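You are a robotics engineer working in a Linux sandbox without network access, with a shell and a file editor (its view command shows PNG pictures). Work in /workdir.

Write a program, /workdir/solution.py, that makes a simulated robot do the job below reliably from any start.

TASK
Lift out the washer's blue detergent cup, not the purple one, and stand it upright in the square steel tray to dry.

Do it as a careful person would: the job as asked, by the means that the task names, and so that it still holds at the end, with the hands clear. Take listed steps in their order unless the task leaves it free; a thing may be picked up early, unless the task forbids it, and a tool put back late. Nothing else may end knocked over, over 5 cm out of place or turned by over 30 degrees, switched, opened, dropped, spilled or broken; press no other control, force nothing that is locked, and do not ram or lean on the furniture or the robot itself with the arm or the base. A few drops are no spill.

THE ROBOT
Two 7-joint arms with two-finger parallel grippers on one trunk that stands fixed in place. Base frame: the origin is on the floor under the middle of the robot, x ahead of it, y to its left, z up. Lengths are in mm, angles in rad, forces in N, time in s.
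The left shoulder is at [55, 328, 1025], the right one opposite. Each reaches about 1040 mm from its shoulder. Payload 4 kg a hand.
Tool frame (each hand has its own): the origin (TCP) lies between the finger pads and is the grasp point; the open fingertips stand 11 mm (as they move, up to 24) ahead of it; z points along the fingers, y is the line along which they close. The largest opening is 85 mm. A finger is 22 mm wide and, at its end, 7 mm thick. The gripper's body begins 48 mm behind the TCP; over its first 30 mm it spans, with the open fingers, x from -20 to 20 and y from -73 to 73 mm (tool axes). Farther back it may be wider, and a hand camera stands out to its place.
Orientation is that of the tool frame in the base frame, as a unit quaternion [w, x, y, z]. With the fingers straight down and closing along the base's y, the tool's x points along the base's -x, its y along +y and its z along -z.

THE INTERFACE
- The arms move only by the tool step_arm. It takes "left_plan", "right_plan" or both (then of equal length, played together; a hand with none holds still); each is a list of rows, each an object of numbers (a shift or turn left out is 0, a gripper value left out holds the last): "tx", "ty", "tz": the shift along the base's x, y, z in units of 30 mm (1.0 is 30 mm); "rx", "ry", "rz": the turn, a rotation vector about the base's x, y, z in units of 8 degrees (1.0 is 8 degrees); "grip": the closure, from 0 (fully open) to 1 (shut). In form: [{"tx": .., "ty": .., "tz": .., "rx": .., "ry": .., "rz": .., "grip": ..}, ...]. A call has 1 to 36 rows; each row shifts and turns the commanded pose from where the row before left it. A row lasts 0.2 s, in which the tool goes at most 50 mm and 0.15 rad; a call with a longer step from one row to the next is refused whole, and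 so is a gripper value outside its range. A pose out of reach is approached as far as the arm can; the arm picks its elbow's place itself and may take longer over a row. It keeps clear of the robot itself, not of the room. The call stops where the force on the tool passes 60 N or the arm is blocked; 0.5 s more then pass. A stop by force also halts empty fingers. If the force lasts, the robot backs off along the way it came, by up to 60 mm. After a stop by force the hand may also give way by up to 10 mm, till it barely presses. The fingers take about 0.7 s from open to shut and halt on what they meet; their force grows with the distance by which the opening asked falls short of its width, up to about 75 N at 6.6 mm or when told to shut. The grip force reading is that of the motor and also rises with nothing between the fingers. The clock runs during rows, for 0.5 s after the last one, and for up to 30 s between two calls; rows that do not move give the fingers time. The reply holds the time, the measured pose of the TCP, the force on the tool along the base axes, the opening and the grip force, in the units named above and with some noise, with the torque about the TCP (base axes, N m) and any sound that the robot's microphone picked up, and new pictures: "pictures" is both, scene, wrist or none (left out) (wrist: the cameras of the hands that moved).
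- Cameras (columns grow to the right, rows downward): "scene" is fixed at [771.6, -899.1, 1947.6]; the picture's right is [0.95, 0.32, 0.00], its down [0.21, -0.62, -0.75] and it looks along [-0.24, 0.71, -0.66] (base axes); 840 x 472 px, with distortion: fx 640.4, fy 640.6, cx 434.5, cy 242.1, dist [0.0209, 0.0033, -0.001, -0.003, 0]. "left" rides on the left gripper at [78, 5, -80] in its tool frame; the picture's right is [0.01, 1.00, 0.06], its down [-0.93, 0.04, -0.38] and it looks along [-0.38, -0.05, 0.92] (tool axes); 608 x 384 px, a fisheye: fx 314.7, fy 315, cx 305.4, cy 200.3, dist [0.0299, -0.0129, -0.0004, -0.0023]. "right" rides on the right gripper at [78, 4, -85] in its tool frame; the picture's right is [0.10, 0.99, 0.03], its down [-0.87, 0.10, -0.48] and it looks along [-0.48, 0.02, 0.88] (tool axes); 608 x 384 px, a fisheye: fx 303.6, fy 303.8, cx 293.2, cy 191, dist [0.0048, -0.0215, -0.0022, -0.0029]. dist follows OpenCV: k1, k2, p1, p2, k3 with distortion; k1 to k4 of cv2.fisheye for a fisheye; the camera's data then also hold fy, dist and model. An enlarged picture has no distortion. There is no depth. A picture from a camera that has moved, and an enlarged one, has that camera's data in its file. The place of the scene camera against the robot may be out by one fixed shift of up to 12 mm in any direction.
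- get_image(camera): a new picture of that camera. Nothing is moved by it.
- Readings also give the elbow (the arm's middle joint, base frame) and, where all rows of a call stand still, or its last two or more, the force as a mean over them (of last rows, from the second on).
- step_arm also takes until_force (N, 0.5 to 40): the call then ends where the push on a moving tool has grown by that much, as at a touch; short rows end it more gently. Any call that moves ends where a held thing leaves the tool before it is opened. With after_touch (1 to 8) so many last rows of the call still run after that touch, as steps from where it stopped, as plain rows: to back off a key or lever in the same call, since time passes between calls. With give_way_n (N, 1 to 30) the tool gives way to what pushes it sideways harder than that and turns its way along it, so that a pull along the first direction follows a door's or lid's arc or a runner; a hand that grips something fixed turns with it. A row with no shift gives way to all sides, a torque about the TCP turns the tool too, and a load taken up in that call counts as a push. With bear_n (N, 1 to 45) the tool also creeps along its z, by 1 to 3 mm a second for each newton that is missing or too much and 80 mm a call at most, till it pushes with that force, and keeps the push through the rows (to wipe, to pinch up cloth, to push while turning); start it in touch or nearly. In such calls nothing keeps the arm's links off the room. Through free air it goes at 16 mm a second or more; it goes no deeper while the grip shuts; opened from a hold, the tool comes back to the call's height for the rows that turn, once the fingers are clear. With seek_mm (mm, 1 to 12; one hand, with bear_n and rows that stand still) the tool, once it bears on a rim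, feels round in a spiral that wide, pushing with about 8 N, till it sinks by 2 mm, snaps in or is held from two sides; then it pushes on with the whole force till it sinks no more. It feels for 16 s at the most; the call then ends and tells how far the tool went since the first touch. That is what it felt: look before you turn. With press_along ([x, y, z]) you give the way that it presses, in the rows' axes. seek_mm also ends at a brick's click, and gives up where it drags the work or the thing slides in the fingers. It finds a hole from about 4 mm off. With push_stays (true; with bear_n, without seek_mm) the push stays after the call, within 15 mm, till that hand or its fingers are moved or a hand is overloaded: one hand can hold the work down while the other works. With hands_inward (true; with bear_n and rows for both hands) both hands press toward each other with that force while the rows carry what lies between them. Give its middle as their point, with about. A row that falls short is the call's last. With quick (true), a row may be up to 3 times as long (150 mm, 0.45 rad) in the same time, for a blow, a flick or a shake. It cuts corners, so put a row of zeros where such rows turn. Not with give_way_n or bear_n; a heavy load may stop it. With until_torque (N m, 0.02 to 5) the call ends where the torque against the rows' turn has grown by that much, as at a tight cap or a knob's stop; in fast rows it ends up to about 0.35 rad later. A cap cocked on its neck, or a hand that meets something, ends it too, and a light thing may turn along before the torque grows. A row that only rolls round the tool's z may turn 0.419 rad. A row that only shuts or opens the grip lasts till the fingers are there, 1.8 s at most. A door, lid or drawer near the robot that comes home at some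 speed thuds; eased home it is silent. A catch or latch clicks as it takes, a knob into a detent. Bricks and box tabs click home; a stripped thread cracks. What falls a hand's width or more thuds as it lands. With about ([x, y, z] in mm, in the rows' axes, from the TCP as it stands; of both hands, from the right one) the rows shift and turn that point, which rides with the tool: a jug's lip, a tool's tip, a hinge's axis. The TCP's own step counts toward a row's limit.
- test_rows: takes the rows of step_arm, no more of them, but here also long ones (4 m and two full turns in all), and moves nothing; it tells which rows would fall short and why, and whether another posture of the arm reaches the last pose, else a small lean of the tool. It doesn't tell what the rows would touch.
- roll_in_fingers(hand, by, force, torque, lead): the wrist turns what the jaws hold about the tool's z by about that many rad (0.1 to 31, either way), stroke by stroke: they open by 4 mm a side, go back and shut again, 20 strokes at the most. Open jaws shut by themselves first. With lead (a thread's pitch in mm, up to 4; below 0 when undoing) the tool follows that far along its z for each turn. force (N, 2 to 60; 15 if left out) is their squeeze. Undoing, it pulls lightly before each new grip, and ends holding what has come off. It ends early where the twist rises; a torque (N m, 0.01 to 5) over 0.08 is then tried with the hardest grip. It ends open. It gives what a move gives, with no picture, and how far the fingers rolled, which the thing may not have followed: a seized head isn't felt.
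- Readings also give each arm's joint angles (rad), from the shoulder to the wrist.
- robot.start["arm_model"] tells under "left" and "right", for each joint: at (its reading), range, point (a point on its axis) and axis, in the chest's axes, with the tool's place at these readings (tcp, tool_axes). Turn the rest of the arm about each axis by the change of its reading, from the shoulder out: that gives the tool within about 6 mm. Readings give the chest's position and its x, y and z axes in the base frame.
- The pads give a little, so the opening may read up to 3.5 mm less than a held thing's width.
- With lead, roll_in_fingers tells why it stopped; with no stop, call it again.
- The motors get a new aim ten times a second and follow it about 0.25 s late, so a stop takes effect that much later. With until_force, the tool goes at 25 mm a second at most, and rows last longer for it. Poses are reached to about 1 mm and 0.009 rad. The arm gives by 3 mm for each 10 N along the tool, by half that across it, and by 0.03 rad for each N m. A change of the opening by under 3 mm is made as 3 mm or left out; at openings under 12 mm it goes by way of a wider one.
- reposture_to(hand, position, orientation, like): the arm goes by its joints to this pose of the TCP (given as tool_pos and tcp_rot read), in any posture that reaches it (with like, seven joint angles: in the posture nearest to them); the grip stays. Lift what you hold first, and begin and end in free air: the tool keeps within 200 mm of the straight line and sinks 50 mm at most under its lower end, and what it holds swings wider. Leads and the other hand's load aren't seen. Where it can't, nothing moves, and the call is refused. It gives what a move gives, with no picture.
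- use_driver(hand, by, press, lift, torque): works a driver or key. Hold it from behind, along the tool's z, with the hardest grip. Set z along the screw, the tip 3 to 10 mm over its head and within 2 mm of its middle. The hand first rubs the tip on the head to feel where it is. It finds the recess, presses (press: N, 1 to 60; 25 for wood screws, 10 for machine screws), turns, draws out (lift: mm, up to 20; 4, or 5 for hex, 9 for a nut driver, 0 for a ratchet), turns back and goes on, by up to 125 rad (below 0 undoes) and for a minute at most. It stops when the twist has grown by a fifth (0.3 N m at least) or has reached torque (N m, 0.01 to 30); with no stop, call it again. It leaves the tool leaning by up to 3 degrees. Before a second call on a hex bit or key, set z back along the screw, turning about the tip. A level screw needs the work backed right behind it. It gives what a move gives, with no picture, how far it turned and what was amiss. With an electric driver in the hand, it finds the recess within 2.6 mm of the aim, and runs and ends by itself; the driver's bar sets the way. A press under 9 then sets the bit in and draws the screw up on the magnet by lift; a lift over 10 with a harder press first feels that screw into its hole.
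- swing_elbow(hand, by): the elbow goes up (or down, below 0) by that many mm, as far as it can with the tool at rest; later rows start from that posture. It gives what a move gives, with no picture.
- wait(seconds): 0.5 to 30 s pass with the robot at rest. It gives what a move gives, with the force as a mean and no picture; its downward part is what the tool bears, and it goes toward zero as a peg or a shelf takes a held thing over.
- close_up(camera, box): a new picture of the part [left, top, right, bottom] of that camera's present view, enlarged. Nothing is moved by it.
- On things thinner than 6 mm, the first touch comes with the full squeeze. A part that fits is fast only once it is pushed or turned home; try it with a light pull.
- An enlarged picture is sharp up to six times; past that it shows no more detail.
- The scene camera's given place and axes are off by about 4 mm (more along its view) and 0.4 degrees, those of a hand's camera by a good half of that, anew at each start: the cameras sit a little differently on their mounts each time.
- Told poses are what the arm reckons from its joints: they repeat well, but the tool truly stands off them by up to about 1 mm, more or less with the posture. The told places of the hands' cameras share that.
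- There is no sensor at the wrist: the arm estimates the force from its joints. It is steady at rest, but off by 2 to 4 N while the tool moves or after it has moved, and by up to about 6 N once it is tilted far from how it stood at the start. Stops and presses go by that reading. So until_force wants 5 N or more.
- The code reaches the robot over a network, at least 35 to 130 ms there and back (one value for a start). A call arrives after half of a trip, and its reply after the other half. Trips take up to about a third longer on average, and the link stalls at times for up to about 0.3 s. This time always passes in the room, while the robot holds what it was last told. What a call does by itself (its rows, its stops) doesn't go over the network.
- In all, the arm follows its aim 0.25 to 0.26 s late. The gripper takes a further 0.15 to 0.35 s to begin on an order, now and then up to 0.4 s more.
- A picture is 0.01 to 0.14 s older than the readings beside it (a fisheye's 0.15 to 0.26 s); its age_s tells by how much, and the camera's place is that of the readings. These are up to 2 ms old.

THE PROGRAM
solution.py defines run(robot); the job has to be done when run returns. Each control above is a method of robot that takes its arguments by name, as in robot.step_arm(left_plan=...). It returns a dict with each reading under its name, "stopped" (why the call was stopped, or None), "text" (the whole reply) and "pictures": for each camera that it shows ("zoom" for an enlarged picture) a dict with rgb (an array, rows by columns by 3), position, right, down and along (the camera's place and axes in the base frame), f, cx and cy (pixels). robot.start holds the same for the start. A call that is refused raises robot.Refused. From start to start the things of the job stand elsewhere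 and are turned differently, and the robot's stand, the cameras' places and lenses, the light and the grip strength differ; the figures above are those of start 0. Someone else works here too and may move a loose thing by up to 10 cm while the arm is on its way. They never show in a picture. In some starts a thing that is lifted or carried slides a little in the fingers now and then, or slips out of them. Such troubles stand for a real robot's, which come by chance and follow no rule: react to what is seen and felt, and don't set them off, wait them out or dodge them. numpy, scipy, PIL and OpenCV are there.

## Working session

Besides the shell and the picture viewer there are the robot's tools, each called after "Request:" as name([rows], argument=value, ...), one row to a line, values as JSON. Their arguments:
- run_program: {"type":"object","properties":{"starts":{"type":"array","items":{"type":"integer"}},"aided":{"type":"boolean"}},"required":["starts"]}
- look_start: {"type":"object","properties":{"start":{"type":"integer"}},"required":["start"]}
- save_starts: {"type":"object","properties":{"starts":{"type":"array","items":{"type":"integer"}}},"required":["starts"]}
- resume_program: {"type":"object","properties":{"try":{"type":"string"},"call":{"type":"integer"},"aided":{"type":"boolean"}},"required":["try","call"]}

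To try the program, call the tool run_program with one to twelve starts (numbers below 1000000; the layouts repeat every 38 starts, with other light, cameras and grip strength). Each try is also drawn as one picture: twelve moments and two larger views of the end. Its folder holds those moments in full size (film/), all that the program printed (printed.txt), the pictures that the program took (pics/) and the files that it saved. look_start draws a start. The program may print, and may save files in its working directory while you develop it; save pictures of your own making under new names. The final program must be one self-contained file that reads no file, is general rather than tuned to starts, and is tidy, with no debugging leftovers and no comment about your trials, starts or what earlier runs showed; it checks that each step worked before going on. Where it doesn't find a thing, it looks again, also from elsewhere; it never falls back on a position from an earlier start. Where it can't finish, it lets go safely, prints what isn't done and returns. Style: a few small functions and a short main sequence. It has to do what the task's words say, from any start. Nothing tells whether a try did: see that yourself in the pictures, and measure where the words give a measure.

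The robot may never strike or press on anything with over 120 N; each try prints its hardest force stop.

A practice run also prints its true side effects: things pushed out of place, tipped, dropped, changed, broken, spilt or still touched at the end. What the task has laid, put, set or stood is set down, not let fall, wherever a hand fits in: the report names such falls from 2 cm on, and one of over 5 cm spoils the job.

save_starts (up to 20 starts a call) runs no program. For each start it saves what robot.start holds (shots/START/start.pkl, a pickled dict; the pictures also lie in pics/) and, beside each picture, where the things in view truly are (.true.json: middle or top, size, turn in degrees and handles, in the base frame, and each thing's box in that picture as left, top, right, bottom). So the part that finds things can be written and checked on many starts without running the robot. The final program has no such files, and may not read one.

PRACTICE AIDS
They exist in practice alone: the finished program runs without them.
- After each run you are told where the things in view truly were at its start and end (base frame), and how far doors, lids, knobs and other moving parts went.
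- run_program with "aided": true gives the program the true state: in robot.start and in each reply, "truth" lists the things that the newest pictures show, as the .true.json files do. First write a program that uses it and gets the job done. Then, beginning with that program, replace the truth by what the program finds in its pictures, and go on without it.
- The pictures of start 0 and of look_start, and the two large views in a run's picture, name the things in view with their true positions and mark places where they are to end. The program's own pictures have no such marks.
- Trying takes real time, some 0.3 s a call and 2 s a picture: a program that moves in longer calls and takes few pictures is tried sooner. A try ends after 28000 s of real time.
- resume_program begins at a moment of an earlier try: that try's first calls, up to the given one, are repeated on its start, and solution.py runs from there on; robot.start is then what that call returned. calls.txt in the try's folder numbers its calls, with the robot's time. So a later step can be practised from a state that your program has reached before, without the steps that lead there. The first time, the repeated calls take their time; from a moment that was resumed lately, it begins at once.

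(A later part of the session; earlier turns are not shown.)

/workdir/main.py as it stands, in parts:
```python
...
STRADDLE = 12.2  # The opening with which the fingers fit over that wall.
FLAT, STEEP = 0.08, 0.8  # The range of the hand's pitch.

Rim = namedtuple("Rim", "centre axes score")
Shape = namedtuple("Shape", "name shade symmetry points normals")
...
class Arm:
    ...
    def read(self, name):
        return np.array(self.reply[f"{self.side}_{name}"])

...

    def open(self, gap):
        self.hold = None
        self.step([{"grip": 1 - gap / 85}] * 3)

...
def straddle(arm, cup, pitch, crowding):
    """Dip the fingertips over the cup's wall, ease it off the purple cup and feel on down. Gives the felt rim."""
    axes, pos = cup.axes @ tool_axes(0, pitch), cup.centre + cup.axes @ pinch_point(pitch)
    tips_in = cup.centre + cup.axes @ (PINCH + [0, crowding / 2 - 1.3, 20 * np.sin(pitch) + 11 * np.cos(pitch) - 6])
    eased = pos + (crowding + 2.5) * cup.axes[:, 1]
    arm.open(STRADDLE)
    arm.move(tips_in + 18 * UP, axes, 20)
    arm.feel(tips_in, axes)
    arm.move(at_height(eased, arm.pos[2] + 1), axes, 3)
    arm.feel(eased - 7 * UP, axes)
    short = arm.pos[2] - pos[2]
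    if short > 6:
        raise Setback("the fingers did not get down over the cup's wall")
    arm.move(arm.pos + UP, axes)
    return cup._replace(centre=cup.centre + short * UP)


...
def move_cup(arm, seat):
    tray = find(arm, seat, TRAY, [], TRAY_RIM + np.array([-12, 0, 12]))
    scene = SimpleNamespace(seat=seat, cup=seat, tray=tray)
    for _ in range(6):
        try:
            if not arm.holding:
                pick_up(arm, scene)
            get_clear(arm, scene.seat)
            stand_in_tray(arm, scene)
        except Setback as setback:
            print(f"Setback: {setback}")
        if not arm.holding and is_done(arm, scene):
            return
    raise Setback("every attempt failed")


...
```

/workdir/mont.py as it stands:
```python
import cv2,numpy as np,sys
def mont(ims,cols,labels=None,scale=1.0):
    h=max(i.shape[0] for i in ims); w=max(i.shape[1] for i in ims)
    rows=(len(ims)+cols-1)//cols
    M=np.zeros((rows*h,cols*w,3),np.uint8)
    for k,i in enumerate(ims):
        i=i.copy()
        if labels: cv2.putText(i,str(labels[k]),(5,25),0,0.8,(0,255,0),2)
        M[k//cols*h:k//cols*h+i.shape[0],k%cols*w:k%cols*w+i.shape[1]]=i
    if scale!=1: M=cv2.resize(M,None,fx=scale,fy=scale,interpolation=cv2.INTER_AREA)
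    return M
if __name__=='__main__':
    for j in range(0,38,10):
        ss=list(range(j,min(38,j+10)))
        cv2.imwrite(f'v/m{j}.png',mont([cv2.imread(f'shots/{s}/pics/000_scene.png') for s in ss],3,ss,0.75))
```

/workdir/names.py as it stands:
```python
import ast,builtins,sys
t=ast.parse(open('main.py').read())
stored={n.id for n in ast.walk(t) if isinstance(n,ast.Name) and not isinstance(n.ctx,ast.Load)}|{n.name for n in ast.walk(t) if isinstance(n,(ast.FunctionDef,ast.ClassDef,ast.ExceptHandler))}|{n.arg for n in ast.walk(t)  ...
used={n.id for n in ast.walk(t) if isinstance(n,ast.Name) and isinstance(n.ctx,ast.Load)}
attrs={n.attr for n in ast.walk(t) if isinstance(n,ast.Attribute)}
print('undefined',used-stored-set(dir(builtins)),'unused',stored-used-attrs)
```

```bash
cd /workdir && cp main.py main_v4.py && python3 - <<'E'
s=open('main.py').read()
s=s.replace("def open(self, gap):","def set_gap(self, gap):").replace("arm.open(","arm.set_gap(")
s=s.replace("    for _ in range(6):\n        try:","    for _ in range(ATTEMPTS):\n        try:")
s=s.replace("FLAT, STEEP = 0.08, 0.8  # The range of the hand's pitch.\n","FLAT, STEEP = 0.08, 0.8  # The range of the hand's pitch.\nATTEMPTS = 8\n")
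open('main.py','w').write(s)
E
python3 names.py; diff main_v4.py main.py; cp main.py solution.py; awk '{ if (length($0)>120) print FILENAME": "FNR }' solution.py
```

```text
undefined set() unused {'_', '__init__', 'run'}
21a22
> ATTEMPTS = 8
252c253
<     def open(self, gap):
---
>     def set_gap(self, gap):
426c427
<     arm.open(STRADDLE)
---
>     arm.set_gap(STRADDLE)
444c445
<     arm.open(STRADDLE + 2 * abs(slope) + 4)
---
>     arm.set_gap(STRADDLE + 2 * abs(slope) + 4)
462c463
<     arm.open(0)
---
>     arm.set_gap(0)
473c474
<         arm.open(85)
---
>         arm.set_gap(85)
487c488
<     arm.open(STRADDLE + 4)
---
>     arm.set_gap(STRADDLE + 4)
505c506
<     for _ in range(6):
---
>     for _ in range(ATTEMPTS):
527c528
<             arm.open(STRADDLE)
---
>             arm.set_gap(STRADDLE)
```

Request:
run_program(starts=[3043,3044,3045,3051,3053,3055,3057,3058,3059,3060])

```text
start 3043: the program ran to its end; ended at 74 s after 40 calls; force stops 0; side effects: none; picture: runs/025_start3043/film.png
truly, at the start (base frame, mm): detergent cup middle [721.0, 31.0, 1239.0], turned -142.0 degrees; steel tray middle [773.0, -350.0, 1336.0], turned 161.0 degrees; washer door middle [622.0, -196.0, 890.0], turned to 0.0 degrees (shut 0.0, open 105.0); washer dispenser drawer middle [709.0, 59.0, 1239.0], slid to 199.9 (shut 0.0, open 215.0)
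truly, at the end (base frame, mm): detergent cup middle [752.0, -365.0, 1351.0], turned 170.0 degrees; steel tray middle [773.0, -350.0, 1336.0], turned 161.0 degrees; washer start button middle [552.0, -244.0, 1226.0], slid to -0.0 (shut 0.0, open 2.0); washer dispenser drawer middle [709.0, 59.0, 1239.0], slid to 199.9 (shut 0.0, open 215.0)
truly, parts that move: washer door turns from 0 (shut) to 105 (open) degrees: 0 at the start, 0 to 0 on the way, 0 at the end; washer dispenser drawer slides from 0 (shut) to 215 (open) mm: 199.9 at the start, 199.9 to 199.9 on the way, 199.9 at the end; washer temperature button slides from 0 (shut) to 2 (open) mm: -0 at the start, -0 to -0 on the way, -0 at the end; washer power button slides from 0 (shut) to 2 (open) mm: -0 at the start, -0 to -0 on the way, -0 at the end; washer start button slides from 0 (shut) to 2 (open) mm: -0 at the start, -0 to -0 on the way, -0 at the end
The blue cup stands upright in the tray.

start 3044: the program ran to its end; ended at 80 s after 42 calls; force stops 0; side effects: none; picture: runs/025_start3044/film.png
truly, at the start (base frame, mm): detergent cup middle [744.0, 126.0, 1240.0], turned -137.0 degrees; steel tray middle [907.0, -323.0, 1337.0], turned -27.0 degrees; washer program dial middle [501.0, -274.0, 1256.0], turned to 0.0 degrees (shut 0.0, open 280.0); dryer water drawer middle [370.0, -489.0, 1240.0], slid to 0.0 (shut 0.0, open 215.0); washer door middle [669.0, -129.0, 891.0], turned to 0.0 degrees (shut 0.0, open 105.0); washer dispenser drawer middle [722.0, 144.0, 1240.0], slid to 215.0 (shut 0.0, open 215.0)
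truly, at the end (base frame, mm): detergent cup middle [882.0, -342.0, 1352.0], turned 167.0 degrees; steel tray middle [907.0, -323.0, 1337.0], turned -27.0 degrees; washer program dial middle [501.0, -274.0, 1256.0], turned to 0.0 degrees (shut 0.0, open 280.0); washer start button middle [604.0, -184.0, 1227.0], slid to -0.0 (shut 0.0, open 2.0); dryer water drawer middle [370.0, -489.0, 1240.0], slid to 0.0 (shut 0.0, open 215.0); washer dispenser drawer middle [722.0, 144.0, 1240.0], slid to 215.0 (shut 0.0, open 215.0)
truly, parts that move: washer program dial turns from 0 (shut) to 280 (open) degrees: 0 at the start, 0 to 0 on the way, 0 at the end; dryer water drawer slides from 0 (shut) to 215 (open) mm: 0 at the start, 0 to 0 on the way, 0 at the end; washer door turns from 0 (shut) to 105 (open) degrees: 0 at the start, 0 to 0 on the way, 0 at the end; washer dispenser drawer slides from 0 (shut) to 215 (open) mm: 215 at the start, 215 to 215 on the way, 215 at the end; washer power button slides from 0 (shut) to 2 (open) mm: -0 at the start, -0 to -0 on the way, -0 at the end; washer temperature button slides from 0 (shut) to 2 (open) mm: -0 at the start, -0 to -0 on the way, -0 at the end; washer start button slides from 0 (shut) to 2 (open) mm: -0 at the start, -0 to -0 on the way, -0 at the end
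The blue cup stands upright in the tray.

start 3045: the program ran to its end; ended at 137 s after 78 calls; force stops 0; side effects: none; picture: runs/025_start3045/film.png
truly, at the start (base frame, mm): detergent cup middle [776.0, 225.0, 1238.0], turned -126.0 degrees; steel tray middle [838.0, -325.0, 1336.0], turned 59.0 degrees; dryer water drawer middle [474.0, -416.0, 1239.0], slid to 0.0 (shut 0.0, open 215.0); washer door middle [731.0, -25.0, 889.0], turned to 0.0 degrees (shut 0.0, open 105.0); washer dispenser drawer middle [757.0, 249.0, 1239.0], slid to 209.7 (shut 0.0, open 215.0)
truly, at the end (base frame, mm): detergent cup middle [838.0, -329.0, 1350.0], turned 180.0 degrees; steel tray middle [838.0, -325.0, 1336.0], turned 59.0 degrees; dryer water drawer middle [474.0, -416.0, 1239.0], slid to 0.0 (shut 0.0, open 215.0); washer program dial middle [580.0, -188.0, 1254.0], turned to 0.0 degrees (shut 0.0, open 280.0); washer start button middle [673.0, -86.0, 1225.0], slid to -0.0 (shut 0.0, open 2.0); washer dispenser drawer middle [753.0, 252.0, 1239.0], slid to 214.3 (shut 0.0, open 215.0)
truly, parts that move: dryer water drawer slides from 0 (shut) to 215 (open) mm: 0 at the start, 0 to 0 on the way, 0 at the end; washer door turns from 0 (shut) to 105 (open) degrees: 0 at the start, 0 to 0 on the way, 0 at the end; washer dispenser drawer slides from 0 (shut) to 215 (open) mm: 209.7 at the start, 209.7 to 214.3 on the way, 214.3 at the end; dryer door turns from 0 (shut) to 105 (open) degrees: 0 at the start, 0 to 0 on the way, 0 at the end; washer program dial turns from 0 (shut) to 280 (open) degrees: 0 at the start, 0 to 0 on the way, 0 at the end; washer temperature button slides from 0 (shut) to 2 (open) mm: -0 at the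 start, -0 to -0 on the way, -0 at the end; washer spin speed button slides from 0 (shut) to 2 (open) mm: -0 at the start, -0 to -0 on the way, -0 at the end; washer power button slides from 0 (shut) to 2 (open) mm: -0 at the start, -0 to -0 on the way, -0 at the end
Setback: stopped in row 4 (right hand): the held thing left the tool; the commanded pose is now the measured one
Setback: the fingers did not get down over the cup's wall
The blue cup stands upright in the tray.

start 3051: the program ran to its end; ended at 82 s after 42 calls; force stops 0; side effects: none; picture: runs/025_start3051/film.png
truly, at the start (base frame, mm): detergent cup middle [665.0, -398.0, 1240.0], turned -177.0 degrees; steel tray middle [613.0, -649.0, 1338.0], turned -57.0 degrees; washer start button middle [359.0, -520.0, 1227.0], slid to -0.0 (shut 0.0, open 2.0); washer signal button middle [416.0, -517.0, 1227.0], slid to -0.0 (shut 0.0, open 2.0); washer spin speed button middle [459.0, -515.0, 1227.0], slid to -0.0 (shut 0.0, open 2.0); washer temperature button middle [502.0, -513.0, 1227.0], slid to -0.0 (shut 0.0, open 2.0); washer power button middle [549.0, -511.0, 1227.0], slid to -0.0 (shut 0.0, open 2.0); washer program dial middle [222.0, -521.0, 1256.0], turned to 0.0 degrees (shut 0.0, open 280.0); washer door middle [444.0, -521.0, 891.0], turned to 0.0 degrees (shut 0.0, open 105.0); washer dispenser drawer middle [664.0, -368.0, 1240.0], slid to 195.7 (shut 0.0, open 215.0); softener cup middle [670.0, -500.0, 1240.0], turned -177.0 degrees
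truly, at the end (base frame, mm): detergent cup middle [615.0, -649.0, 1352.0], turned 144.0 degrees; steel tray middle [613.0, -649.0, 1338.0], turned -57.0 degrees; washer temperature button middle [502.0, -513.0, 1227.0], slid to -0.0 (shut 0.0, open 2.0); washer start button middle [359.0, -520.0, 1227.0], slid to -0.0 (shut 0.0, open 2.0); washer power button middle [549.0, -511.0, 1227.0], slid to -0.0 (shut 0.0, open 2.0); washer program dial middle [222.0, -521.0, 1256.0], turned to 0.0 degrees (shut 0.0, open 280.0); softener cup middle [670.0, -500.0, 1240.0], turned -177.0 degrees; washer dispenser drawer middle [664.0, -368.0, 1240.0], slid to 195.7 (shut 0.0, open 215.0)
truly, parts that move: washer start button slides from 0 (shut) to 2 (open) mm: -0 at the start, -0 to -0 on the way, -0 at the end; washer signal button slides from 0 (shut) to 2 (open) mm: -0 at the start, -0 to -0 on the way, -0 at the end; washer spin speed button slides from 0 (shut) to 2 (open) mm: -0 at the start, -0 to -0 on the way, -0 at the end; washer temperature button slides from 0 (shut) to 2 (open) mm: -0 at the start, -0 to -0 on the way, -0 at the end; washer power button slides from 0 (shut) to 2 (open) mm: -0 at the start, -0 to -0 on the way, -0 at the end; washer program dial turns from 0 (shut) to 280 (open) degrees: 0 at the start, 0 to 0 on the way, 0 at the end; washer door turns from 0 (shut) to 105 (open) degrees: 0 at the start, 0 to 0 on the way, 0 at the end; washer dispenser drawer slides from 0 (shut) to 215 (open) mm: 195.7 at the start, 195.7 to 195.7 on the way, 195.7 at the end
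The blue cup stands upright in the tray.

start 3053: the program ran to its end; ended at 70 s after 39 calls; force stops 0; side effects: none; picture: runs/025_start3053/film.png
truly, at the start (base frame, mm): detergent cup middle [788.0, 94.0, 1247.0], turned -140.0 degrees; steel tray middle [875.0, -311.0, 1345.0], turned 167.0 degrees; washer program dial middle [512.0, -276.0, 1263.0], turned to 0.0 degrees (shut 0.0, open 280.0); washer spin speed button middle [697.0, -127.0, 1234.0], slid to -0.0 (shut 0.0, open 2.0); washer temperature button middle [731.0, -100.0, 1234.0], slid to -0.0 (shut 0.0, open 2.0); washer door middle [689.0, -142.0, 898.0], turned to 0.0 degrees (shut 0.0, open 105.0); dryer door middle [156.0, -581.0, 898.0], turned to 0.0 degrees (shut 0.0, open 105.0)
truly, at the end (base frame, mm): detergent cup middle [855.0, -338.0, 1359.0], turned 174.0 degrees; steel tray middle [875.0, -311.0, 1345.0], turned 167.0 degrees; washer program dial middle [512.0, -276.0, 1263.0], turned to 0.0 degrees (shut 0.0, open 280.0); washer start button middle [621.0, -192.0, 1234.0], slid to -0.0 (shut 0.0, open 2.0); washer spin speed button middle [697.0, -127.0, 1234.0], slid to -0.0 (shut 0.0, open 2.0); washer temperature button middle [731.0, -100.0, 1234.0], slid to -0.0 (shut 0.0, open 2.0)
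truly, parts that move: washer program dial turns from 0 (shut) to 280 (open) degrees: 0 at the start, 0 to 0 on the way, 0 at the end; washer spin speed button slides from 0 (shut) to 2 (open) mm: -0 at the start, -0 to -0 on the way, -0 at the end; washer temperature button slides from 0 (shut) to 2 (open) mm: -0 at the start, -0 to -0 on the way, -0 at the end; washer door turns from 0 (shut) to 105 (open) degrees: 0 at the start, 0 to 0 on the way, 0 at the end; dryer door turns from 0 (shut) to 105 (open) degrees: 0 at the start, 0 to 0 on the way, 0 at the end; washer dispenser drawer slides from 0 (shut) to 215 (open) mm: 201.4 at the start, 201.4 to 201.6 on the way, 201.6 at the end; washer power button slides from 0 (shut) to 2 (open) mm: -0 at the start, -0 to -0 on the way, -0 at the end; washer start button slides from 0 (shut) to 2 (open) mm: -0 at the start, -0 to -0 on the way, -0 at the end
The blue cup stands upright in the tray.

start 3055: the program ran to its end; ended at 226 s after 135 calls; force stops 0; side effects: washer soap cup was dropped, not set down; detergent cup was let fall 9 cm into its place; picture: runs/025_start3055/film.png
truly, at the start (base frame, mm): detergent cup middle [751.0, 121.0, 1252.0], turned -132.0 degrees; steel tray middle [853.0, -278.0, 1349.0], turned 167.0 degrees; washer program dial middle [521.0, -276.0, 1268.0], turned to 0.0 degrees (shut 0.0, open 280.0); dryer door middle [208.0, -626.0, 903.0], turned to 0.0 degrees (shut 0.0, open 105.0); washer dispenser drawer middle [729.0, 141.0, 1252.0], slid to 192.1 (shut 0.0, open 215.0); washer door middle [678.0, -119.0, 903.0], turned to 0.0 degrees (shut 0.0, open 105.0)
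truly, at the end (base frame, mm): detergent cup middle [753.0, 117.0, 1252.0], turned -128.0 degrees; steel tray middle [853.0, -278.0, 1349.0], turned 167.0 degrees; washer program dial middle [521.0, -276.0, 1268.0], turned to 0.0 degrees (shut 0.0, open 280.0); washer spin speed button middle [684.0, -104.0, 1239.0], slid to -0.0 (shut 0.0, open 2.0); washer temperature button middle [713.0, -72.0, 1239.0], slid to -0.0 (shut 0.0, open 2.0); washer power button middle [746.0, -38.0, 1239.0], slid to -0.0 (shut 0.0, open 2.0); washer dispenser drawer middle [729.0, 141.0, 1252.0], slid to 192.0 (shut 0.0, open 215.0)
truly, parts that move: washer program dial turns from 0 (shut) to 280 (open) degrees: 0 at the start, 0 to 0 on the way, 0 at the end; dryer door turns from 0 (shut) to 105 (open) degrees: 0 at the start, 0 to 0 on the way, 0 at the end; washer dispenser drawer slides from 0 (shut) to 215 (open) mm: 192.1 at the start, 192 to 192.1 on the way, 192 at the end; washer door turns from 0 (shut) to 105 (open) degrees: 0 at the start, 0 to 0 on the way, 0 at the end; washer power button slides from 0 (shut) to 2 (open) mm: -0 at the start, -0 to -0 on the way, -0 at the end; washer temperature button slides from 0 (shut) to 2 (open) mm: -0 at the start, -0 to -0 on the way, -0 at the end; washer start button slides from 0 (shut) to 2 (open) mm: -0 at the start, -0 to -0 on the way, -0 at the end; washer spin speed button slides from 0 (shut) to 2 (open) mm: -0 at the start, -0 to -0 on the way, -0 at the end
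Setback: stopped in row 7 (right hand): the held thing left the tool; the commanded pose is now the measured one
Setback: the cup is not between the fingers
Setback: the fingers did not get down over the cup's wall
Setback: the fingers did not get down over the cup's wall
Setback: the fingers did not get down over the cup's wall
Setback: the fingers did not get down over the cup's wall
Setback: the fingers did not get down over the cup's wall
Setback: the fingers did not get down over the cup's wall
Not done: the blue cup was not seen standing in the tray (every attempt failed).

start 3057: the program ran to its end; ended at 75 s after 42 calls; force stops 0; side effects: none; picture: runs/025_start3057/film.png
truly, at the start (base frame, mm): detergent cup middle [754.0, 90.0, 1234.0], turned -140.0 degrees; steel tray middle [738.0, -299.0, 1331.0], turned -98.0 degrees; washer program dial middle [489.0, -288.0, 1250.0], turned to 0.0 degrees (shut 0.0, open 280.0); dryer water drawer middle [342.0, -493.0, 1234.0], slid to 0.0 (shut 0.0, open 215.0); dryer power button middle [211.0, -525.0, 1221.0], slid to -0.0 (shut 0.0, open 2.0); washer door middle [668.0, -157.0, 885.0], turned to 0.0 degrees (shut 0.0, open 105.0); washer dispenser drawer middle [741.0, 112.0, 1234.0], slid to 215.0 (shut 0.0, open 215.0)
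truly, at the end (base frame, mm): detergent cup middle [735.0, -299.0, 1346.0], turned 176.0 degrees; steel tray middle [738.0, -299.0, 1331.0], turned -98.0 degrees; washer program dial middle [489.0, -288.0, 1250.0], turned to 0.0 degrees (shut 0.0, open 280.0); washer start button middle [599.0, -206.0, 1221.0], slid to -0.0 (shut 0.0, open 2.0); washer signal button middle [643.0, -170.0, 1221.0], slid to -0.0 (shut 0.0, open 2.0); dryer water drawer middle [342.0, -493.0, 1234.0], slid to 0.0 (shut 0.0, open 215.0); washer power button middle [746.0, -86.0, 1221.0], slid to -0.0 (shut 0.0, open 2.0); washer dispenser drawer middle [741.0, 112.0, 1234.0], slid to 215.0 (shut 0.0, open 215.0)
truly, parts that move: washer program dial turns from 0 (shut) to 280 (open) degrees: 0 at the start, 0 to 0 on the way, 0 at the end; dryer water drawer slides from 0 (shut) to 215 (open) mm: 0 at the start, 0 to 0 on the way, 0 at the end; dryer power button slides from 0 (shut) to 2 (open) mm: -0 at the start, -0 to -0 on the way, -0 at the end; washer door turns from 0 (shut) to 105 (open) degrees: 0 at the start, 0 to 0 on the way, 0 at the end; washer dispenser drawer slides from 0 (shut) to 215 (open) mm: 215 at the start, 215 to 215 on the way, 215 at the end; washer power button slides from 0 (shut) to 2 (open) mm: -0 at the start, -0 to -0 on the way, -0 at the end; washer temperature button slides from 0 (shut) to 2 (open) mm: -0 at the start, -0 to -0 on the way, -0 at the end; washer spin speed button slides from 0 (shut) to 2 (open) mm: -0 at the start, -0 to -0 on the way, -0 at the end
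The blue cup stands upright in the tray.

start 3058: the program ran to its end; ended at 97 s after 59 calls; force stops 0; side effects: none; picture: runs/025_start3058/film.png
truly, at the start (base frame, mm): detergent cup middle [777.0, 139.0, 1238.0], turned -136.0 degrees; steel tray middle [835.0, -208.0, 1335.0], turned -12.0 degrees; washer program dial middle [527.0, -247.0, 1254.0], turned to 0.0 degrees (shut 0.0, open 280.0); washer signal button middle [670.0, -115.0, 1225.0], slid to -0.0 (shut 0.0, open 2.0); washer spin speed button middle [701.0, -85.0, 1225.0], slid to -0.0 (shut 0.0, open 2.0); washer dispenser drawer middle [756.0, 161.0, 1238.0], slid to 197.5 (shut 0.0, open 215.0); dryer door middle [194.0, -578.0, 889.0], turned to 0.0 degrees (shut 0.0, open 105.0); washer door middle [694.0, -100.0, 889.0], turned to 0.0 degrees (shut 0.0, open 105.0)
truly, at the end (base frame, mm): detergent cup middle [830.0, -204.0, 1350.0], turned -178.0 degrees; steel tray middle [835.0, -208.0, 1335.0], turned -12.0 degrees; washer program dial middle [527.0, -247.0, 1254.0], turned to 0.0 degrees (shut 0.0, open 280.0); washer start button middle [629.0, -155.0, 1225.0], slid to -0.0 (shut 0.0, open 2.0); washer signal button middle [670.0, -115.0, 1225.0], slid to -0.0 (shut 0.0, open 2.0); washer spin speed button middle [701.0, -85.0, 1225.0], slid to -0.0 (shut 0.0, open 2.0); washer temperature button middle [732.0, -56.0, 1225.0], slid to -0.0 (shut 0.0, open 2.0); washer dispenser drawer middle [757.0, 161.0, 1238.0], slid to 197.4 (shut 0.0, open 215.0); washer power button middle [766.0, -23.0, 1225.0], slid to -0.0 (shut 0.0, open 2.0)
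truly, parts that move: washer program dial turns from 0 (shut) to 280 (open) degrees: 0 at the start, 0 to 0 on the way, 0 at the end; washer signal button slides from 0 (shut) to 2 (open) mm: -0 at the start, -0 to -0 on the way, -0 at the end; washer spin speed button slides from 0 (shut) to 2 (open) mm: -0 at the start, -0 to -0 on the way, -0 at the end; washer dispenser drawer slides from 0 (shut) to 215 (open) mm: 197.5 at the start, 197.4 to 197.5 on the way, 197.4 at the end; dryer door turns from 0 (shut) to 105 (open) degrees: 0 at the start, 0 to 0 on the way, 0 at the end; washer door turns from 0 (shut) to 105 (open) degrees: 0 at the start, 0 to 0 on the way, 0 at the end; washer power button slides from 0 (shut) to 2 (open) mm: -0 at the start, -0 to -0 on the way, -0 at the end; washer temperature button slides from 0 (shut) to 2 (open) mm: -0 at the start, -0 to -0 on the way, -0 at the end
Setback: stopped in row 4 (right hand): the held thing left the tool; the commanded pose is now the measured one
The blue cup stands upright in the tray.

start 3059: the program ran to its end; ended at 79 s after 42 calls; force stops 0; side effects: none; picture: runs/025_start3059/film.png
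truly, at the start (base frame, mm): detergent cup middle [544.0, 118.0, 1240.0], turned -94.0 degrees; steel tray middle [775.0, -126.0, 1337.0], turned -122.0 degrees; washer dispenser drawer middle [513.0, 106.0, 1240.0], slid to 201.5 (shut 0.0, open 215.0); softener cup middle [645.0, 111.0, 1240.0], turned -94.0 degrees; light switch middle [603.0, 653.0, 1184.0], turned to 25.0 degrees (shut -25.0, open 25.0); dryer water drawer middle [666.0, -598.0, 1240.0], slid to 0.0 (shut 0.0, open 215.0); washer door middle [644.0, -131.0, 891.0], turned to 0.0 degrees (shut 0.0, open 105.0); exhaust fan switch middle [649.0, 650.0, 1176.0], turned to -25.0 degrees (shut -25.0, open 25.0)
truly, at the end (base frame, mm): detergent cup middle [753.0, -132.0, 1352.0], turned -174.0 degrees; steel tray middle [775.0, -126.0, 1337.0], turned -122.0 degrees; washer dispenser drawer middle [513.0, 106.0, 1240.0], slid to 201.6 (shut 0.0, open 215.0); washer start button middle [633.0, -215.0, 1227.0], slid to -0.0 (shut 0.0, open 2.0); washer program dial middle [618.0, -351.0, 1256.0], turned to 0.0 degrees (shut 0.0, open 280.0); washer signal button middle [637.0, -158.0, 1227.0], slid to -0.0 (shut 0.0, open 2.0); washer spin speed button middle [639.0, -115.0, 1227.0], slid to -0.0 (shut 0.0, open 2.0); washer temperature button middle [643.0, -72.0, 1227.0], slid to -0.0 (shut 0.0, open 2.0); washer power button middle [647.0, -25.0, 1227.0], slid to -0.0 (shut 0.0, open 2.0); softener cup middle [646.0, 112.0, 1240.0], turned -94.0 degrees; light switch middle [603.0, 653.0, 1184.0], turned to 25.0 degrees (shut -25.0, open 25.0); exhaust fan switch middle [649.0, 650.0, 1176.0], turned to -25.0 degrees (shut -25.0, open 25.0)
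truly, parts that move: washer dispenser drawer slides from 0 (shut) to 215 (open) mm: 201.5 at the start, 201.5 to 201.6 on the way, 201.6 at the end; light switch turns from -25 (shut) to 25 (open) degrees: 25 at the start, 25 to 25 on the way, 25 at the end; dryer water drawer slides from 0 (shut) to 215 (open) mm: 0 at the start, 0 to 0 on the way, 0 at the end; washer door turns from 0 (shut) to 105 (open) degrees: 0 at the start, 0 to 0 on the way, 0 at the end; exhaust fan switch turns from -25 (shut) to 25 (open) degrees: -25 at the start, -25 to -25 on the way, -25 at the end; washer start button slides from 0 (shut) to 2 (open) mm: -0 at the start, -0 to -0 on the way, -0 at the end; washer signal button slides from 0 (shut) to 2 (open) mm: -0 at the start, -0 to -0 on the way, -0 at the end; washer spin speed button slides from 0 (shut) to 2 (open) mm: -0 at the start, -0 to -0 on the way, -0 at the end
The blue cup stands upright in the tray.

start 3060: the program ran to its end; ended at 85 s after 41 calls; force stops 0; side effects: none; picture: runs/025_start3060/film.png
truly, at the start (base frame, mm): detergent cup middle [805.0, 131.0, 1241.0], turned -140.0 degrees; steel tray middle [786.0, -384.0, 1339.0], turned -44.0 degrees; dryer water drawer middle [438.0, -479.0, 1242.0], slid to 0.0 (shut 0.0, open 215.0); dryer door middle [233.0, -593.0, 892.0], turned to 0.0 degrees (shut 0.0, open 105.0)
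truly, at the end (base frame, mm): detergent cup middle [788.0, -387.0, 1353.0], turned 176.0 degrees; steel tray middle [786.0, -384.0, 1339.0], turned -44.0 degrees; washer program dial middle [568.0, -263.0, 1257.0], turned to 0.0 degrees (shut 0.0, open 280.0); washer signal button middle [711.0, -132.0, 1228.0], slid to -0.0 (shut 0.0, open 2.0); washer spin speed button middle [742.0, -102.0, 1228.0], slid to -0.0 (shut 0.0, open 2.0)
truly, parts that move: dryer water drawer slides from 0 (shut) to 215 (open) mm: 0 at the start, 0 to 0 on the way, 0 at the end; dryer door turns from 0 (shut) to 105 (open) degrees: 0 at the start, 0 to 0 on the way, 0 at the end; washer dispenser drawer slides from 0 (shut) to 215 (open) mm: 215 at the start, 215 to 215 on the way, 215 at the end; washer temperature button slides from 0 (shut) to 2 (open) mm: -0 at the start, -0 to -0 on the way, -0 at the end; washer power button slides from 0 (shut) to 2 (open) mm: -0 at the start, -0 to -0 on the way, -0 at the end; washer spin speed button slides from 0 (shut) to 2 (open) mm: -0 at the start, -0 to -0 on the way, -0 at the end; washer door turns from 0 (shut) to 105 (open) degrees: 0 at the start, 0 to 0 on the way, 0 at the end; washer program dial turns from 0 (shut) to 280 (open) degrees: 0 at the start, 0 to 0 on the way, 0 at the end
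The blue cup stands upright in the tray.
```

View /workdir/runs/025_start3055/film.png

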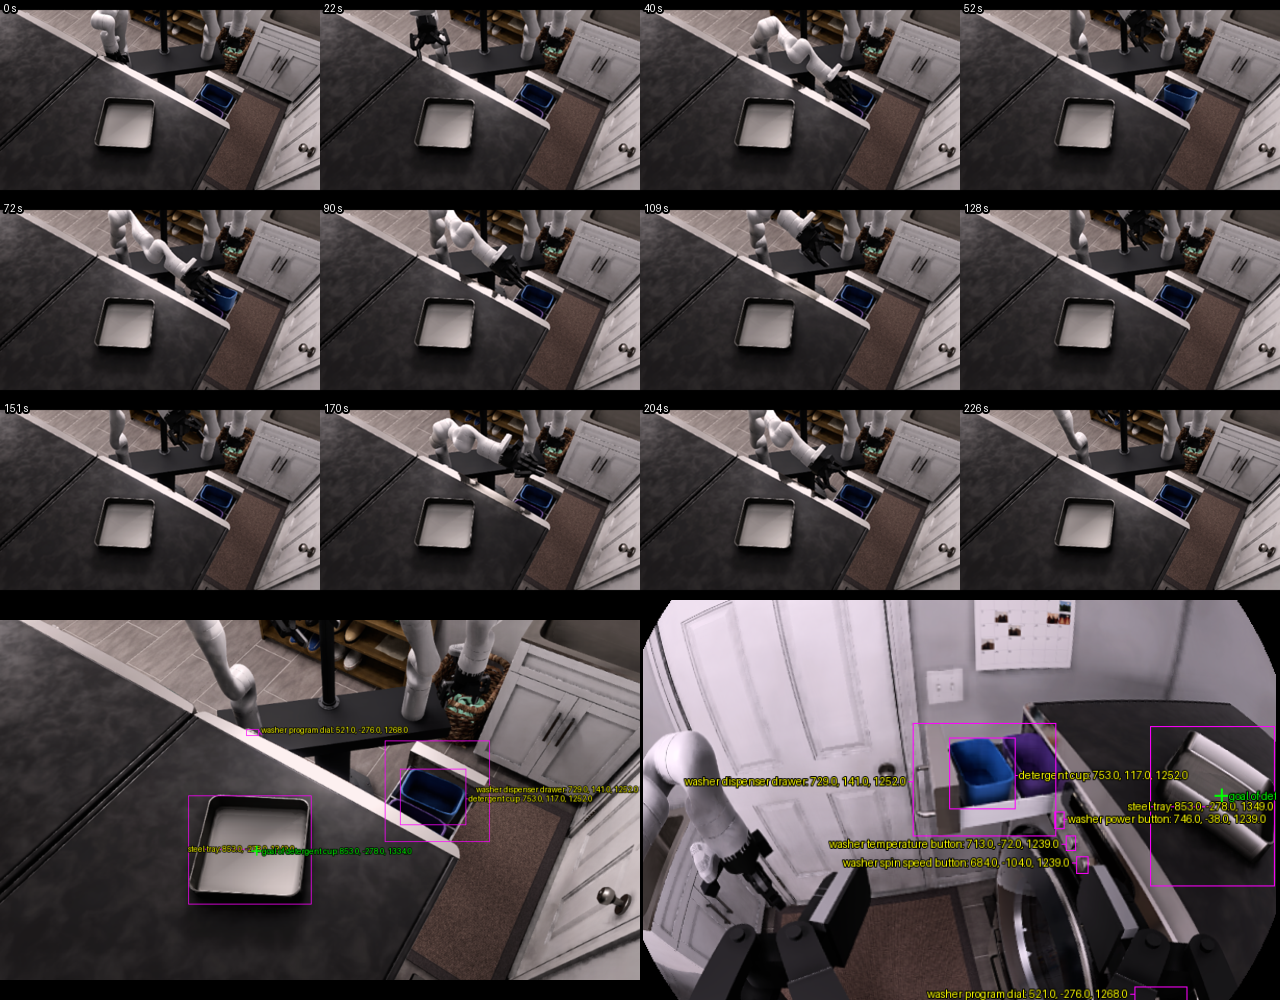

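```bash
cd /workdir && ls runs/025_start3055 runs/025_start3055/pics | head -80; cut -c1-260 runs/025_start3055/calls.txt | head -80; cat dbg.py; cat lg.sh; cat pics.py
```

```text
runs/025_start3055:
calls.txt
film
film.png
pics
printed.txt
solution.py

runs/025_start3055/pics:
000_left.json
000_left.png
000_right.json
000_right.png
000_scene.json
000_scene.png
001_zoom.json
001_zoom.png
011_right.json
011_right.png
013_right.json
013_right.png
016_right.json
016_right.png
018_right.json
018_right.png
036_right.json
036_right.png
039_right.json
039_right.png
042_right.json
042_right.png
054_right.json
054_right.png
057_right.json
057_right.png
059_right.json
059_right.png
073_right.json
073_right.png
076_right.json
076_right.png
078_right.json
078_right.png
092_right.json
092_right.png
094_right.json
094_right.png
096_right.json
096_right.png
110_right.json
110_right.png
112_right.json
112_right.png
114_right.json
114_right.png
127_right.json
127_right.png
129_right.json
129_right.png
132_right.json
132_right.png
144_right.json
144_right.png
146_right.json
146_right.png
149_right.json
149_right.png
161_right.json
161_right.png
1 3.2 s close_up
2 4.8 s step_arm
3 7.4 s step_arm
4 12.2 s step_arm
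5 14.3 s step_arm
6 15.2 s swing_elbow
7 22.3 s reposture_to
8 22.4 s get_image
9 23.5 s step_arm
10 23.6 s get_image
11 27.7 s step_arm
12 27.8 s get_image
13 30.0 s step_arm
14 30.0 s get_image
15 32.5 s step_arm
16 34.0 s step_arm
17 36.8 s step_arm
18 37.8 s step_arm
19 40.2 s step_arm
20 41.1 s step_arm
21 42.9 s step_arm
22 44.4 s step_arm
23 45.8 s step_arm
24 47.7 s step_arm
25 48.5 s step_arm
26 50.6 s step_arm
27 52.4 s step_arm
28 52.4 s get_image
29 57.9 s step_arm
30 58.0 s get_image
31 64.5 s step_arm
32 64.6 s get_image
33 66.9 s step_arm
34 68.3 s step_arm
35 72.5 s step_arm
36 74.3 s step_arm
37 75.6 s step_arm
38 76.8 s step_arm
39 78.4 s step_arm
40 80.3 s step_arm
41 82.7 s step_arm
42 82.7 s get_image
43 84.8 s step_arm
44 84.8 s get_image
45 87.8 s step_arm
46 87.8 s get_image
47 90.1 s step_arm
48 92.5 s step_arm
49 94.5 s step_arm
50 96.0 s step_arm
51 97.7 s step_arm
52 99.1 s step_arm
53 101.0 s step_arm
54 102.9 s step_arm
55 104.9 s step_arm
56 106.7 s step_arm
57 106.7 s get_image
58 109.0 s step_arm
59 109.0 s get_image
60 111.4 s step_arm
61 111.5 s get_image
62 113.8 s step_arm
63 115.4 s step_arm
64 117.1 s step_arm
65 118.5 s step_arm
66 120.4 s step_arm
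67 121.8 s step_arm
68 122.9 s step_arm
69 124.7 s step_arm
70 126.7 s step_arm
71 128.5 s step_arm
72 128.5 s get_image
73 130.5 s step_arm
74 130.5 s get_image
75 132.8 s step_arm
76 132.9 s get_image
77 135.4 s step_arm
78 137.0 s step_arm
79 138.7 s step_arm
80 139.9 s step_arm


# ---- practice logging ----
np.set_printoptions(precision=1, suppress=True, linewidth=220)
_T = {}; _D = []; _P = {}
def _upd(r):
    t = r.get('truth')
    if t is None: return
    if isinstance(t, dict): t = t.get('things', t)
    for x in t: _T[x['name']] = x
def _ts(nm):
    x = _T.get(nm)
    return f"{np.array(x['centre'])} y{x['yaw']:.0f} t{x['tilt']}" if x else ''
class _R:
    def __init__(s, r): s._r = r; s.start = r.start; s.Refused = r.Refused; s.n = 0; _upd(r.start)
    def __getattr__(s, k):
        f = getattr(s._r, k)
        def g(**kw):
            import inspect
            s.n += 1
            who = [x.function for x in inspect.stack(0)[1:8] if x.function not in ('step', 'glide', 'picture', 'run', 'call')][:2]
            try: r = f(**kw)
            except s._r.Refused as e:
                print(s.n, k, 'REFUSED', e); raise
            _upd(r)
            h = kw.get('hand') or ('left' if 'left_plan' in kw else 'right' if 'right_plan' in kw else None)
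            if h and f'{h}_tool_pos' in r:
                R = Rotation.from_quat(np.roll(r[h + '_tcp_rot'], -1)).as_matrix()
                _P.update(pos=np.array(r[h + '_tool_pos']), axes=R, gap=r[h + '_finger_gap'])
                snd = [l for l in r['text'].split('\n') if any(w in l.lower() for w in ('sound', 'thud', 'click', 'hear'))]
                print(s.n, '/'.join(who), 't', r['t'], np.array(r[h + '_tool_pos']), 'h%.0f p%.0f' % (np.degrees(bearing(R[:, 2])), np.degrees(np.arcsin(-R[2, 2]))), 'gap', r[h + '_finger_gap'], 'F', np.array(r[h + '_wrist_force']), 'q', np.array(r[h + '_joint angles']), 'STOP ' + r['stopped'][:90] if r['stopped'] else '', *snd,
                      f"INH {(_T['detergent cup']['centre'] - _P['pos']) @ R} t{_T['detergent cup']['tilt']}" if 1 < _P['gap'] < 9 and 'detergent cup' in _T else '')
            else:
                inh = ''
                if 1 < _P.get('gap', 0) < 9 and 'detergent cup' in _T:
                    inh = f"INHAND {(_T['detergent cup']['centre'] - _P['pos']) @ _P['axes']}"
                print(s.n, 'PIC', '/'.join(who), 'cup', _ts('detergent cup'), 'tray', _ts('steel tray'), 'purple', _ts('softener cup'), inh)
                _D.append(dict(n=s.n, who=who, pic=list(r['pictures'].values())[0], truth=dict(_T), **_P))
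            return r
        return g
def _wrap(f):
    def g(pics, shape, *a, **kw):
        r = f(pics, shape, *a, **kw)
        nm = 'detergent cup' if shape is CUP else 'steel tray' if shape is TRAY else 'softener cup'
        x = _T.get(nm); e = ''; sy = np.degrees(shape.symmetry)
        if x:
            c = r.centre - r.axes[:, 2] * (22.5 if shape is TRAY else 33)
            e = f"err {(c - x['centre']) @ turned(bearing(_P['axes'][:, 2]) * UP)} yaw {(np.degrees(bearing(r.axes[:, 0])) - x['yaw'] + sy / 2) % sy - sy / 2:.1f} truetilt {x['tilt']}"
        print('    fit', nm[:5], len(pics), r.centre, 'yaw %.1f tilt %.1f score %.2f' % (np.degrees(bearing(r.axes[:, 0])), np.degrees(np.arccos(min(1, r.axes[2, 2]))), r.score), e)
        return r
    return g
fit_rim = _wrap(fit_rim)
_feel = Arm.feel
def _f(self, pos, axes):
    import inspect
    _feel(self, pos, axes)
    print('=%s p%.0f %+.1f%s' % (inspect.stack(0)[1].function[:5], np.degrees(np.arcsin(-axes[2, 2])), self.pos[2] - pos[2], '*' if self.reply['stopped'] else ''))
Arm.feel = _f
_run = run
def run(robot):
    import contextlib, traceback, pickle
    with open('log.txt', 'w', buffering=1) as buf, contextlib.redirect_stdout(buf):
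        try: _run(_R(robot))
        except Exception: print('CRASH', traceback.format_exc()[-600:])
    pickle.dump(_D, open('data.pkl', 'wb'))
    print(' | '.join(l[:200] for l in open('log.txt').read().split('\n') if l and not l[0].isdigit() and l[0] != ' '))
#!/bin/bash
sed -e 's/ purple .*t[0-9]* INHAND/ INHAND/' -e 's/ purple.*//' -e 's/ q \[[^]]*\]//' -e 's/stopped in //' -e 's/ (.* hand): the force.*//' -e 's/ truetilt 0//' -e 's/ tilt 0.0//' runs/$1/log.txt | cut -c1-200
import pickle,sys,numpy as np
from mont import mont
from PIL import Image
run,lo,hi=sys.argv[1],int(sys.argv[2]),int(sys.argv[3])
D=[d for d in pickle.load(open(f'runs/{run}/data.pkl','rb')) if lo<=d['n']<=hi]
Image.fromarray(mont([d['pic']['rgb'] for d in D],2,[d['n'] for d in D],1.0)).save(f'v/{run}_{lo}.png')
```

```bash
cd /workdir && cat main.py dbg.py > solution.py
```

```text
(no output)
```

Request:
run_program(starts=[3055,3045,3058], aided=true)

```text
start 3055: the program ran to its end; ended at 75 s after 39 calls; force stops 0; side effects: none; picture: runs/026_start3055/film.png
truly, at the start (base frame, mm): detergent cup middle [751.0, 121.0, 1252.0], turned -132.0 degrees; steel tray middle [853.0, -278.0, 1349.0], turned 167.0 degrees; washer program dial middle [521.0, -276.0, 1268.0], turned to 0.0 degrees (shut 0.0, open 280.0); dryer door middle [208.0, -626.0, 903.0], turned to 0.0 degrees (shut 0.0, open 105.0); washer dispenser drawer middle [729.0, 141.0, 1252.0], slid to 192.1 (shut 0.0, open 215.0); washer door middle [678.0, -119.0, 903.0], turned to 0.0 degrees (shut 0.0, open 105.0)
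truly, at the end (base frame, mm): detergent cup middle [850.0, -278.0, 1364.0], turned 176.0 degrees; steel tray middle [853.0, -278.0, 1349.0], turned 167.0 degrees; washer program dial middle [521.0, -276.0, 1268.0], turned to 0.0 degrees (shut 0.0, open 280.0); washer start button middle [617.0, -178.0, 1239.0], slid to -0.0 (shut 0.0, open 2.0); washer temperature button middle [713.0, -72.0, 1239.0], slid to -0.0 (shut 0.0, open 2.0); washer dispenser drawer middle [729.0, 141.0, 1252.0], slid to 192.2 (shut 0.0, open 215.0); washer power button middle [746.0, -38.0, 1239.0], slid to -0.0 (shut 0.0, open 2.0)
truly, parts that move: washer program dial turns from 0 (shut) to 280 (open) degrees: 0 at the start, 0 to 0 on the way, 0 at the end; dryer door turns from 0 (shut) to 105 (open) degrees: 0 at the start, 0 to 0 on the way, 0 at the end; washer dispenser drawer slides from 0 (shut) to 215 (open) mm: 192.1 at the start, 192.1 to 192.2 on the way, 192.2 at the end; washer door turns from 0 (shut) to 105 (open) degrees: 0 at the start, 0 to 0 on the way, 0 at the end; washer power button slides from 0 (shut) to 2 (open) mm: -0 at the start, -0 to -0 on the way, -0 at the end; washer temperature button slides from 0 (shut) to 2 (open) mm: -0 at the start, -0 to -0 on the way, -0 at the end; washer start button slides from 0 (shut) to 2 (open) mm: -0 at the start, -0 to -0 on the way, -0 at the end
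=strad p29 +0.0 | =strad p29 +6.9* | =stand p29 +34.4* | The blue cup stands upright in the tray.

start 3045: the program ran to its end; ended at 79 s after 41 calls; force stops 0; side effects: none; picture: runs/026_start3045/film.png
truly, at the start (base frame, mm): detergent cup middle [776.0, 225.0, 1238.0], turned -126.0 degrees; steel tray middle [838.0, -325.0, 1336.0], turned 59.0 degrees; dryer water drawer middle [474.0, -416.0, 1239.0], slid to 0.0 (shut 0.0, open 215.0); washer door middle [731.0, -25.0, 889.0], turned to 0.0 degrees (shut 0.0, open 105.0); washer dispenser drawer middle [757.0, 249.0, 1239.0], slid to 209.7 (shut 0.0, open 215.0)
truly, at the end (base frame, mm): detergent cup middle [842.0, -327.0, 1350.0], turned -180.0 degrees; steel tray middle [838.0, -325.0, 1336.0], turned 59.0 degrees; dryer water drawer middle [474.0, -416.0, 1239.0], slid to 0.0 (shut 0.0, open 215.0); washer program dial middle [580.0, -188.0, 1254.0], turned to 0.0 degrees (shut 0.0, open 280.0); washer start button middle [673.0, -86.0, 1225.0], slid to -0.0 (shut 0.0, open 2.0); washer dispenser drawer middle [756.0, 250.0, 1239.0], slid to 210.1 (shut 0.0, open 215.0)
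truly, parts that move: dryer water drawer slides from 0 (shut) to 215 (open) mm: 0 at the start, 0 to 0 on the way, 0 at the end; washer door turns from 0 (shut) to 105 (open) degrees: 0 at the start, 0 to 0 on the way, 0 at the end; washer dispenser drawer slides from 0 (shut) to 215 (open) mm: 209.7 at the start, 209.7 to 210.1 on the way, 210.1 at the end; dryer door turns from 0 (shut) to 105 (open) degrees: 0 at the start, 0 to 0 on the way, 0 at the end; washer program dial turns from 0 (shut) to 280 (open) degrees: 0 at the start, 0 to 0 on the way, 0 at the end; washer temperature button slides from 0 (shut) to 2 (open) mm: -0 at the start, -0 to -0 on the way, -0 at the end; washer spin speed button slides from 0 (shut) to 2 (open) mm: -0 at the start, -0 to -0 on the way, -0 at the end; washer power button slides from 0 (shut) to 2 (open) mm: -0 at the start, -0 to -0 on the way, -0 at the end
=strad p19 -0.9 | =strad p19 +1.2 | =stand p19 +21.8* | The blue cup stands upright in the tray.

start 3058: the program ran to its end; ended at 73 s after 42 calls; force stops 0; side effects: none; picture: runs/026_start3058/film.png
truly, at the start (base frame, mm): detergent cup middle [777.0, 139.0, 1238.0], turned -136.0 degrees; steel tray middle [835.0, -208.0, 1335.0], turned -12.0 degrees; washer program dial middle [527.0, -247.0, 1254.0], turned to 0.0 degrees (shut 0.0, open 280.0); washer signal button middle [670.0, -115.0, 1225.0], slid to -0.0 (shut 0.0, open 2.0); washer spin speed button middle [701.0, -85.0, 1225.0], slid to -0.0 (shut 0.0, open 2.0); washer dispenser drawer middle [756.0, 161.0, 1238.0], slid to 197.5 (shut 0.0, open 215.0); dryer door middle [194.0, -578.0, 889.0], turned to 0.0 degrees (shut 0.0, open 105.0); washer door middle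 [694.0, -100.0, 889.0], turned to 0.0 degrees (shut 0.0, open 105.0)
truly, at the end (base frame, mm): detergent cup middle [836.0, -211.0, 1350.0], turned -179.0 degrees; steel tray middle [835.0, -208.0, 1335.0], turned -12.0 degrees; washer program dial middle [527.0, -247.0, 1254.0], turned to 0.0 degrees (shut 0.0, open 280.0); washer start button middle [629.0, -155.0, 1225.0], slid to -0.0 (shut 0.0, open 2.0); washer signal button middle [670.0, -115.0, 1225.0], slid to -0.0 (shut 0.0, open 2.0); washer spin speed button middle [701.0, -85.0, 1225.0], slid to -0.0 (shut 0.0, open 2.0); washer temperature button middle [732.0, -56.0, 1225.0], slid to -0.0 (shut 0.0, open 2.0); washer dispenser drawer middle [756.0, 161.0, 1238.0], slid to 197.5 (shut 0.0, open 215.0); washer power button middle [766.0, -23.0, 1225.0], slid to -0.0 (shut 0.0, open 2.0)
truly, parts that move: washer program dial turns from 0 (shut) to 280 (open) degrees: 0 at the start, 0 to 0 on the way, 0 at the end; washer signal button slides from 0 (shut) to 2 (open) mm: -0 at the start, -0 to -0 on the way, -0 at the end; washer spin speed button slides from 0 (shut) to 2 (open) mm: -0 at the start, -0 to -0 on the way, -0 at the end; washer dispenser drawer slides from 0 (shut) to 215 (open) mm: 197.5 at the start, 197.5 to 197.5 on the way, 197.5 at the end; dryer door turns from 0 (shut) to 105 (open) degrees: 0 at the start, 0 to 0 on the way, 0 at the end; washer door turns from 0 (shut) to 105 (open) degrees: 0 at the start, 0 to 0 on the way, 0 at the end; washer power button slides from 0 (shut) to 2 (open) mm: -0 at the start, -0 to -0 on the way, -0 at the end; washer temperature button slides from 0 (shut) to 2 (open) mm: -0 at the start, -0 to -0 on the way, -0 at the end
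=strad p32 +0.0 | =strad p32 +11.3* | =stand p32 +20.7* | The blue cup stands upright in the tray.
```

```bash
cd /workdir && cat mont.py; python3 - <<'E'
from mont import mont
from PIL import Image
import numpy as np
ns=['016','018','036','039','042','054','057','059']
Image.fromarray(mont([np.array(Image.open(f'runs/025_start3055/pics/{n}_right.png').convert('RGB')) for n in ns],2,ns,1.0)).save('v/a3055.png')
E
ls runs/025_start3055/film; cat runs/025_start3055/pics/059_right.json; cat hack.py | head -40; cat drop.py
```

```text
import cv2,numpy as np,sys
def mont(ims,cols,labels=None,scale=1.0):
    h=max(i.shape[0] for i in ims); w=max(i.shape[1] for i in ims)
    rows=(len(ims)+cols-1)//cols
    M=np.zeros((rows*h,cols*w,3),np.uint8)
    for k,i in enumerate(ims):
        i=i.copy()
        if labels: cv2.putText(i,str(labels[k]),(5,25),0,0.8,(0,255,0),2)
        M[k//cols*h:k//cols*h+i.shape[0],k%cols*w:k%cols*w+i.shape[1]]=i
    if scale!=1: M=cv2.resize(M,None,fx=scale,fy=scale,interpolation=cv2.INTER_AREA)
    return M
if __name__=='__main__':
    for j in range(0,38,10):
        ss=list(range(j,min(38,j+10)))
        cv2.imwrite(f'v/m{j}.png',mont([cv2.imread(f'shots/{s}/pics/000_scene.png') for s in ss],3,ss,0.75))
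00_0s.png
01_22s.png
02_40s.png
03_52s.png
04_72s.png
05_90s.png
06_109s.png
07_128s.png
08_151s.png
09_170s.png
10_204s.png
11_226s.png
{"position": [685.2, 14.2, 1451.7], "right": [0.7759, -0.6298, -0.0372], "down": [-0.4771, -0.5474, -0.6875], "along": [0.4126, 0.5512, -0.7252], "f": 300.1, "cx": 298.3, "cy": 186.4, "fy": 300.3, "dist": [0.0039, -0.0098, -0.0019, -0.0021], "model": "fisheye", "age_s": 0.234}
# ---- practice: wrong beliefs, to rehearse the rarer paths ----
_sit = stand_in_tray; _pp = plan_placing; _n = [0]
def stand_in_tray(arm, scene):
    global plan_placing
    y = scene.tray.centre[1]
    mode = 'back' if abs(y + 188) < 8 else 'late' if abs(y + 372) < 8 or abs(y + 484) < 8 else 'early'
    _n[0] += 1
    if mode == 'back': raise Setback('practice')
    if _n[0] == 1:
        a = {277: 4.7, 311: 0, 139: 3.9, 372: 1.57, 484: 3.14}
        a = a[min(a, key=lambda k: abs(k + y))]
        d = 100 * level(a + bearing(scene.tray.centre - arm.shoulder))
        print('practice', mode, a)
        if mode == 'early':
            scene.tray = scene.tray._replace(centre=scene.tray.centre + d)
        else:
            def plan_placing(arm, scene, p):
                global plan_placing
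                plan_placing = _pp
                scene.tray = scene.tray._replace(centre=scene.tray.centre + d)
                return _pp(arm, scene, p)
    _sit(arm, scene)

# ---- practice: let the cup go once, to rehearse the recovery ----
_gc = get_clear; _n = [0]
def get_clear(arm, seat):
    if arm.holding and not _n[0]:
        _n[0] = 1
        g = np.random.default_rng()
        h, side = g.uniform(70, 85), g.uniform(6, 16)
        arm.move(arm.pos + h * UP + side * arm.axes[:, 1], arm.axes, 14)
        print('practice drop %.0f %.0f' % (h, side))
        arm.open(14)
        raise Setback('practice')
    _gc(arm, seat)
```

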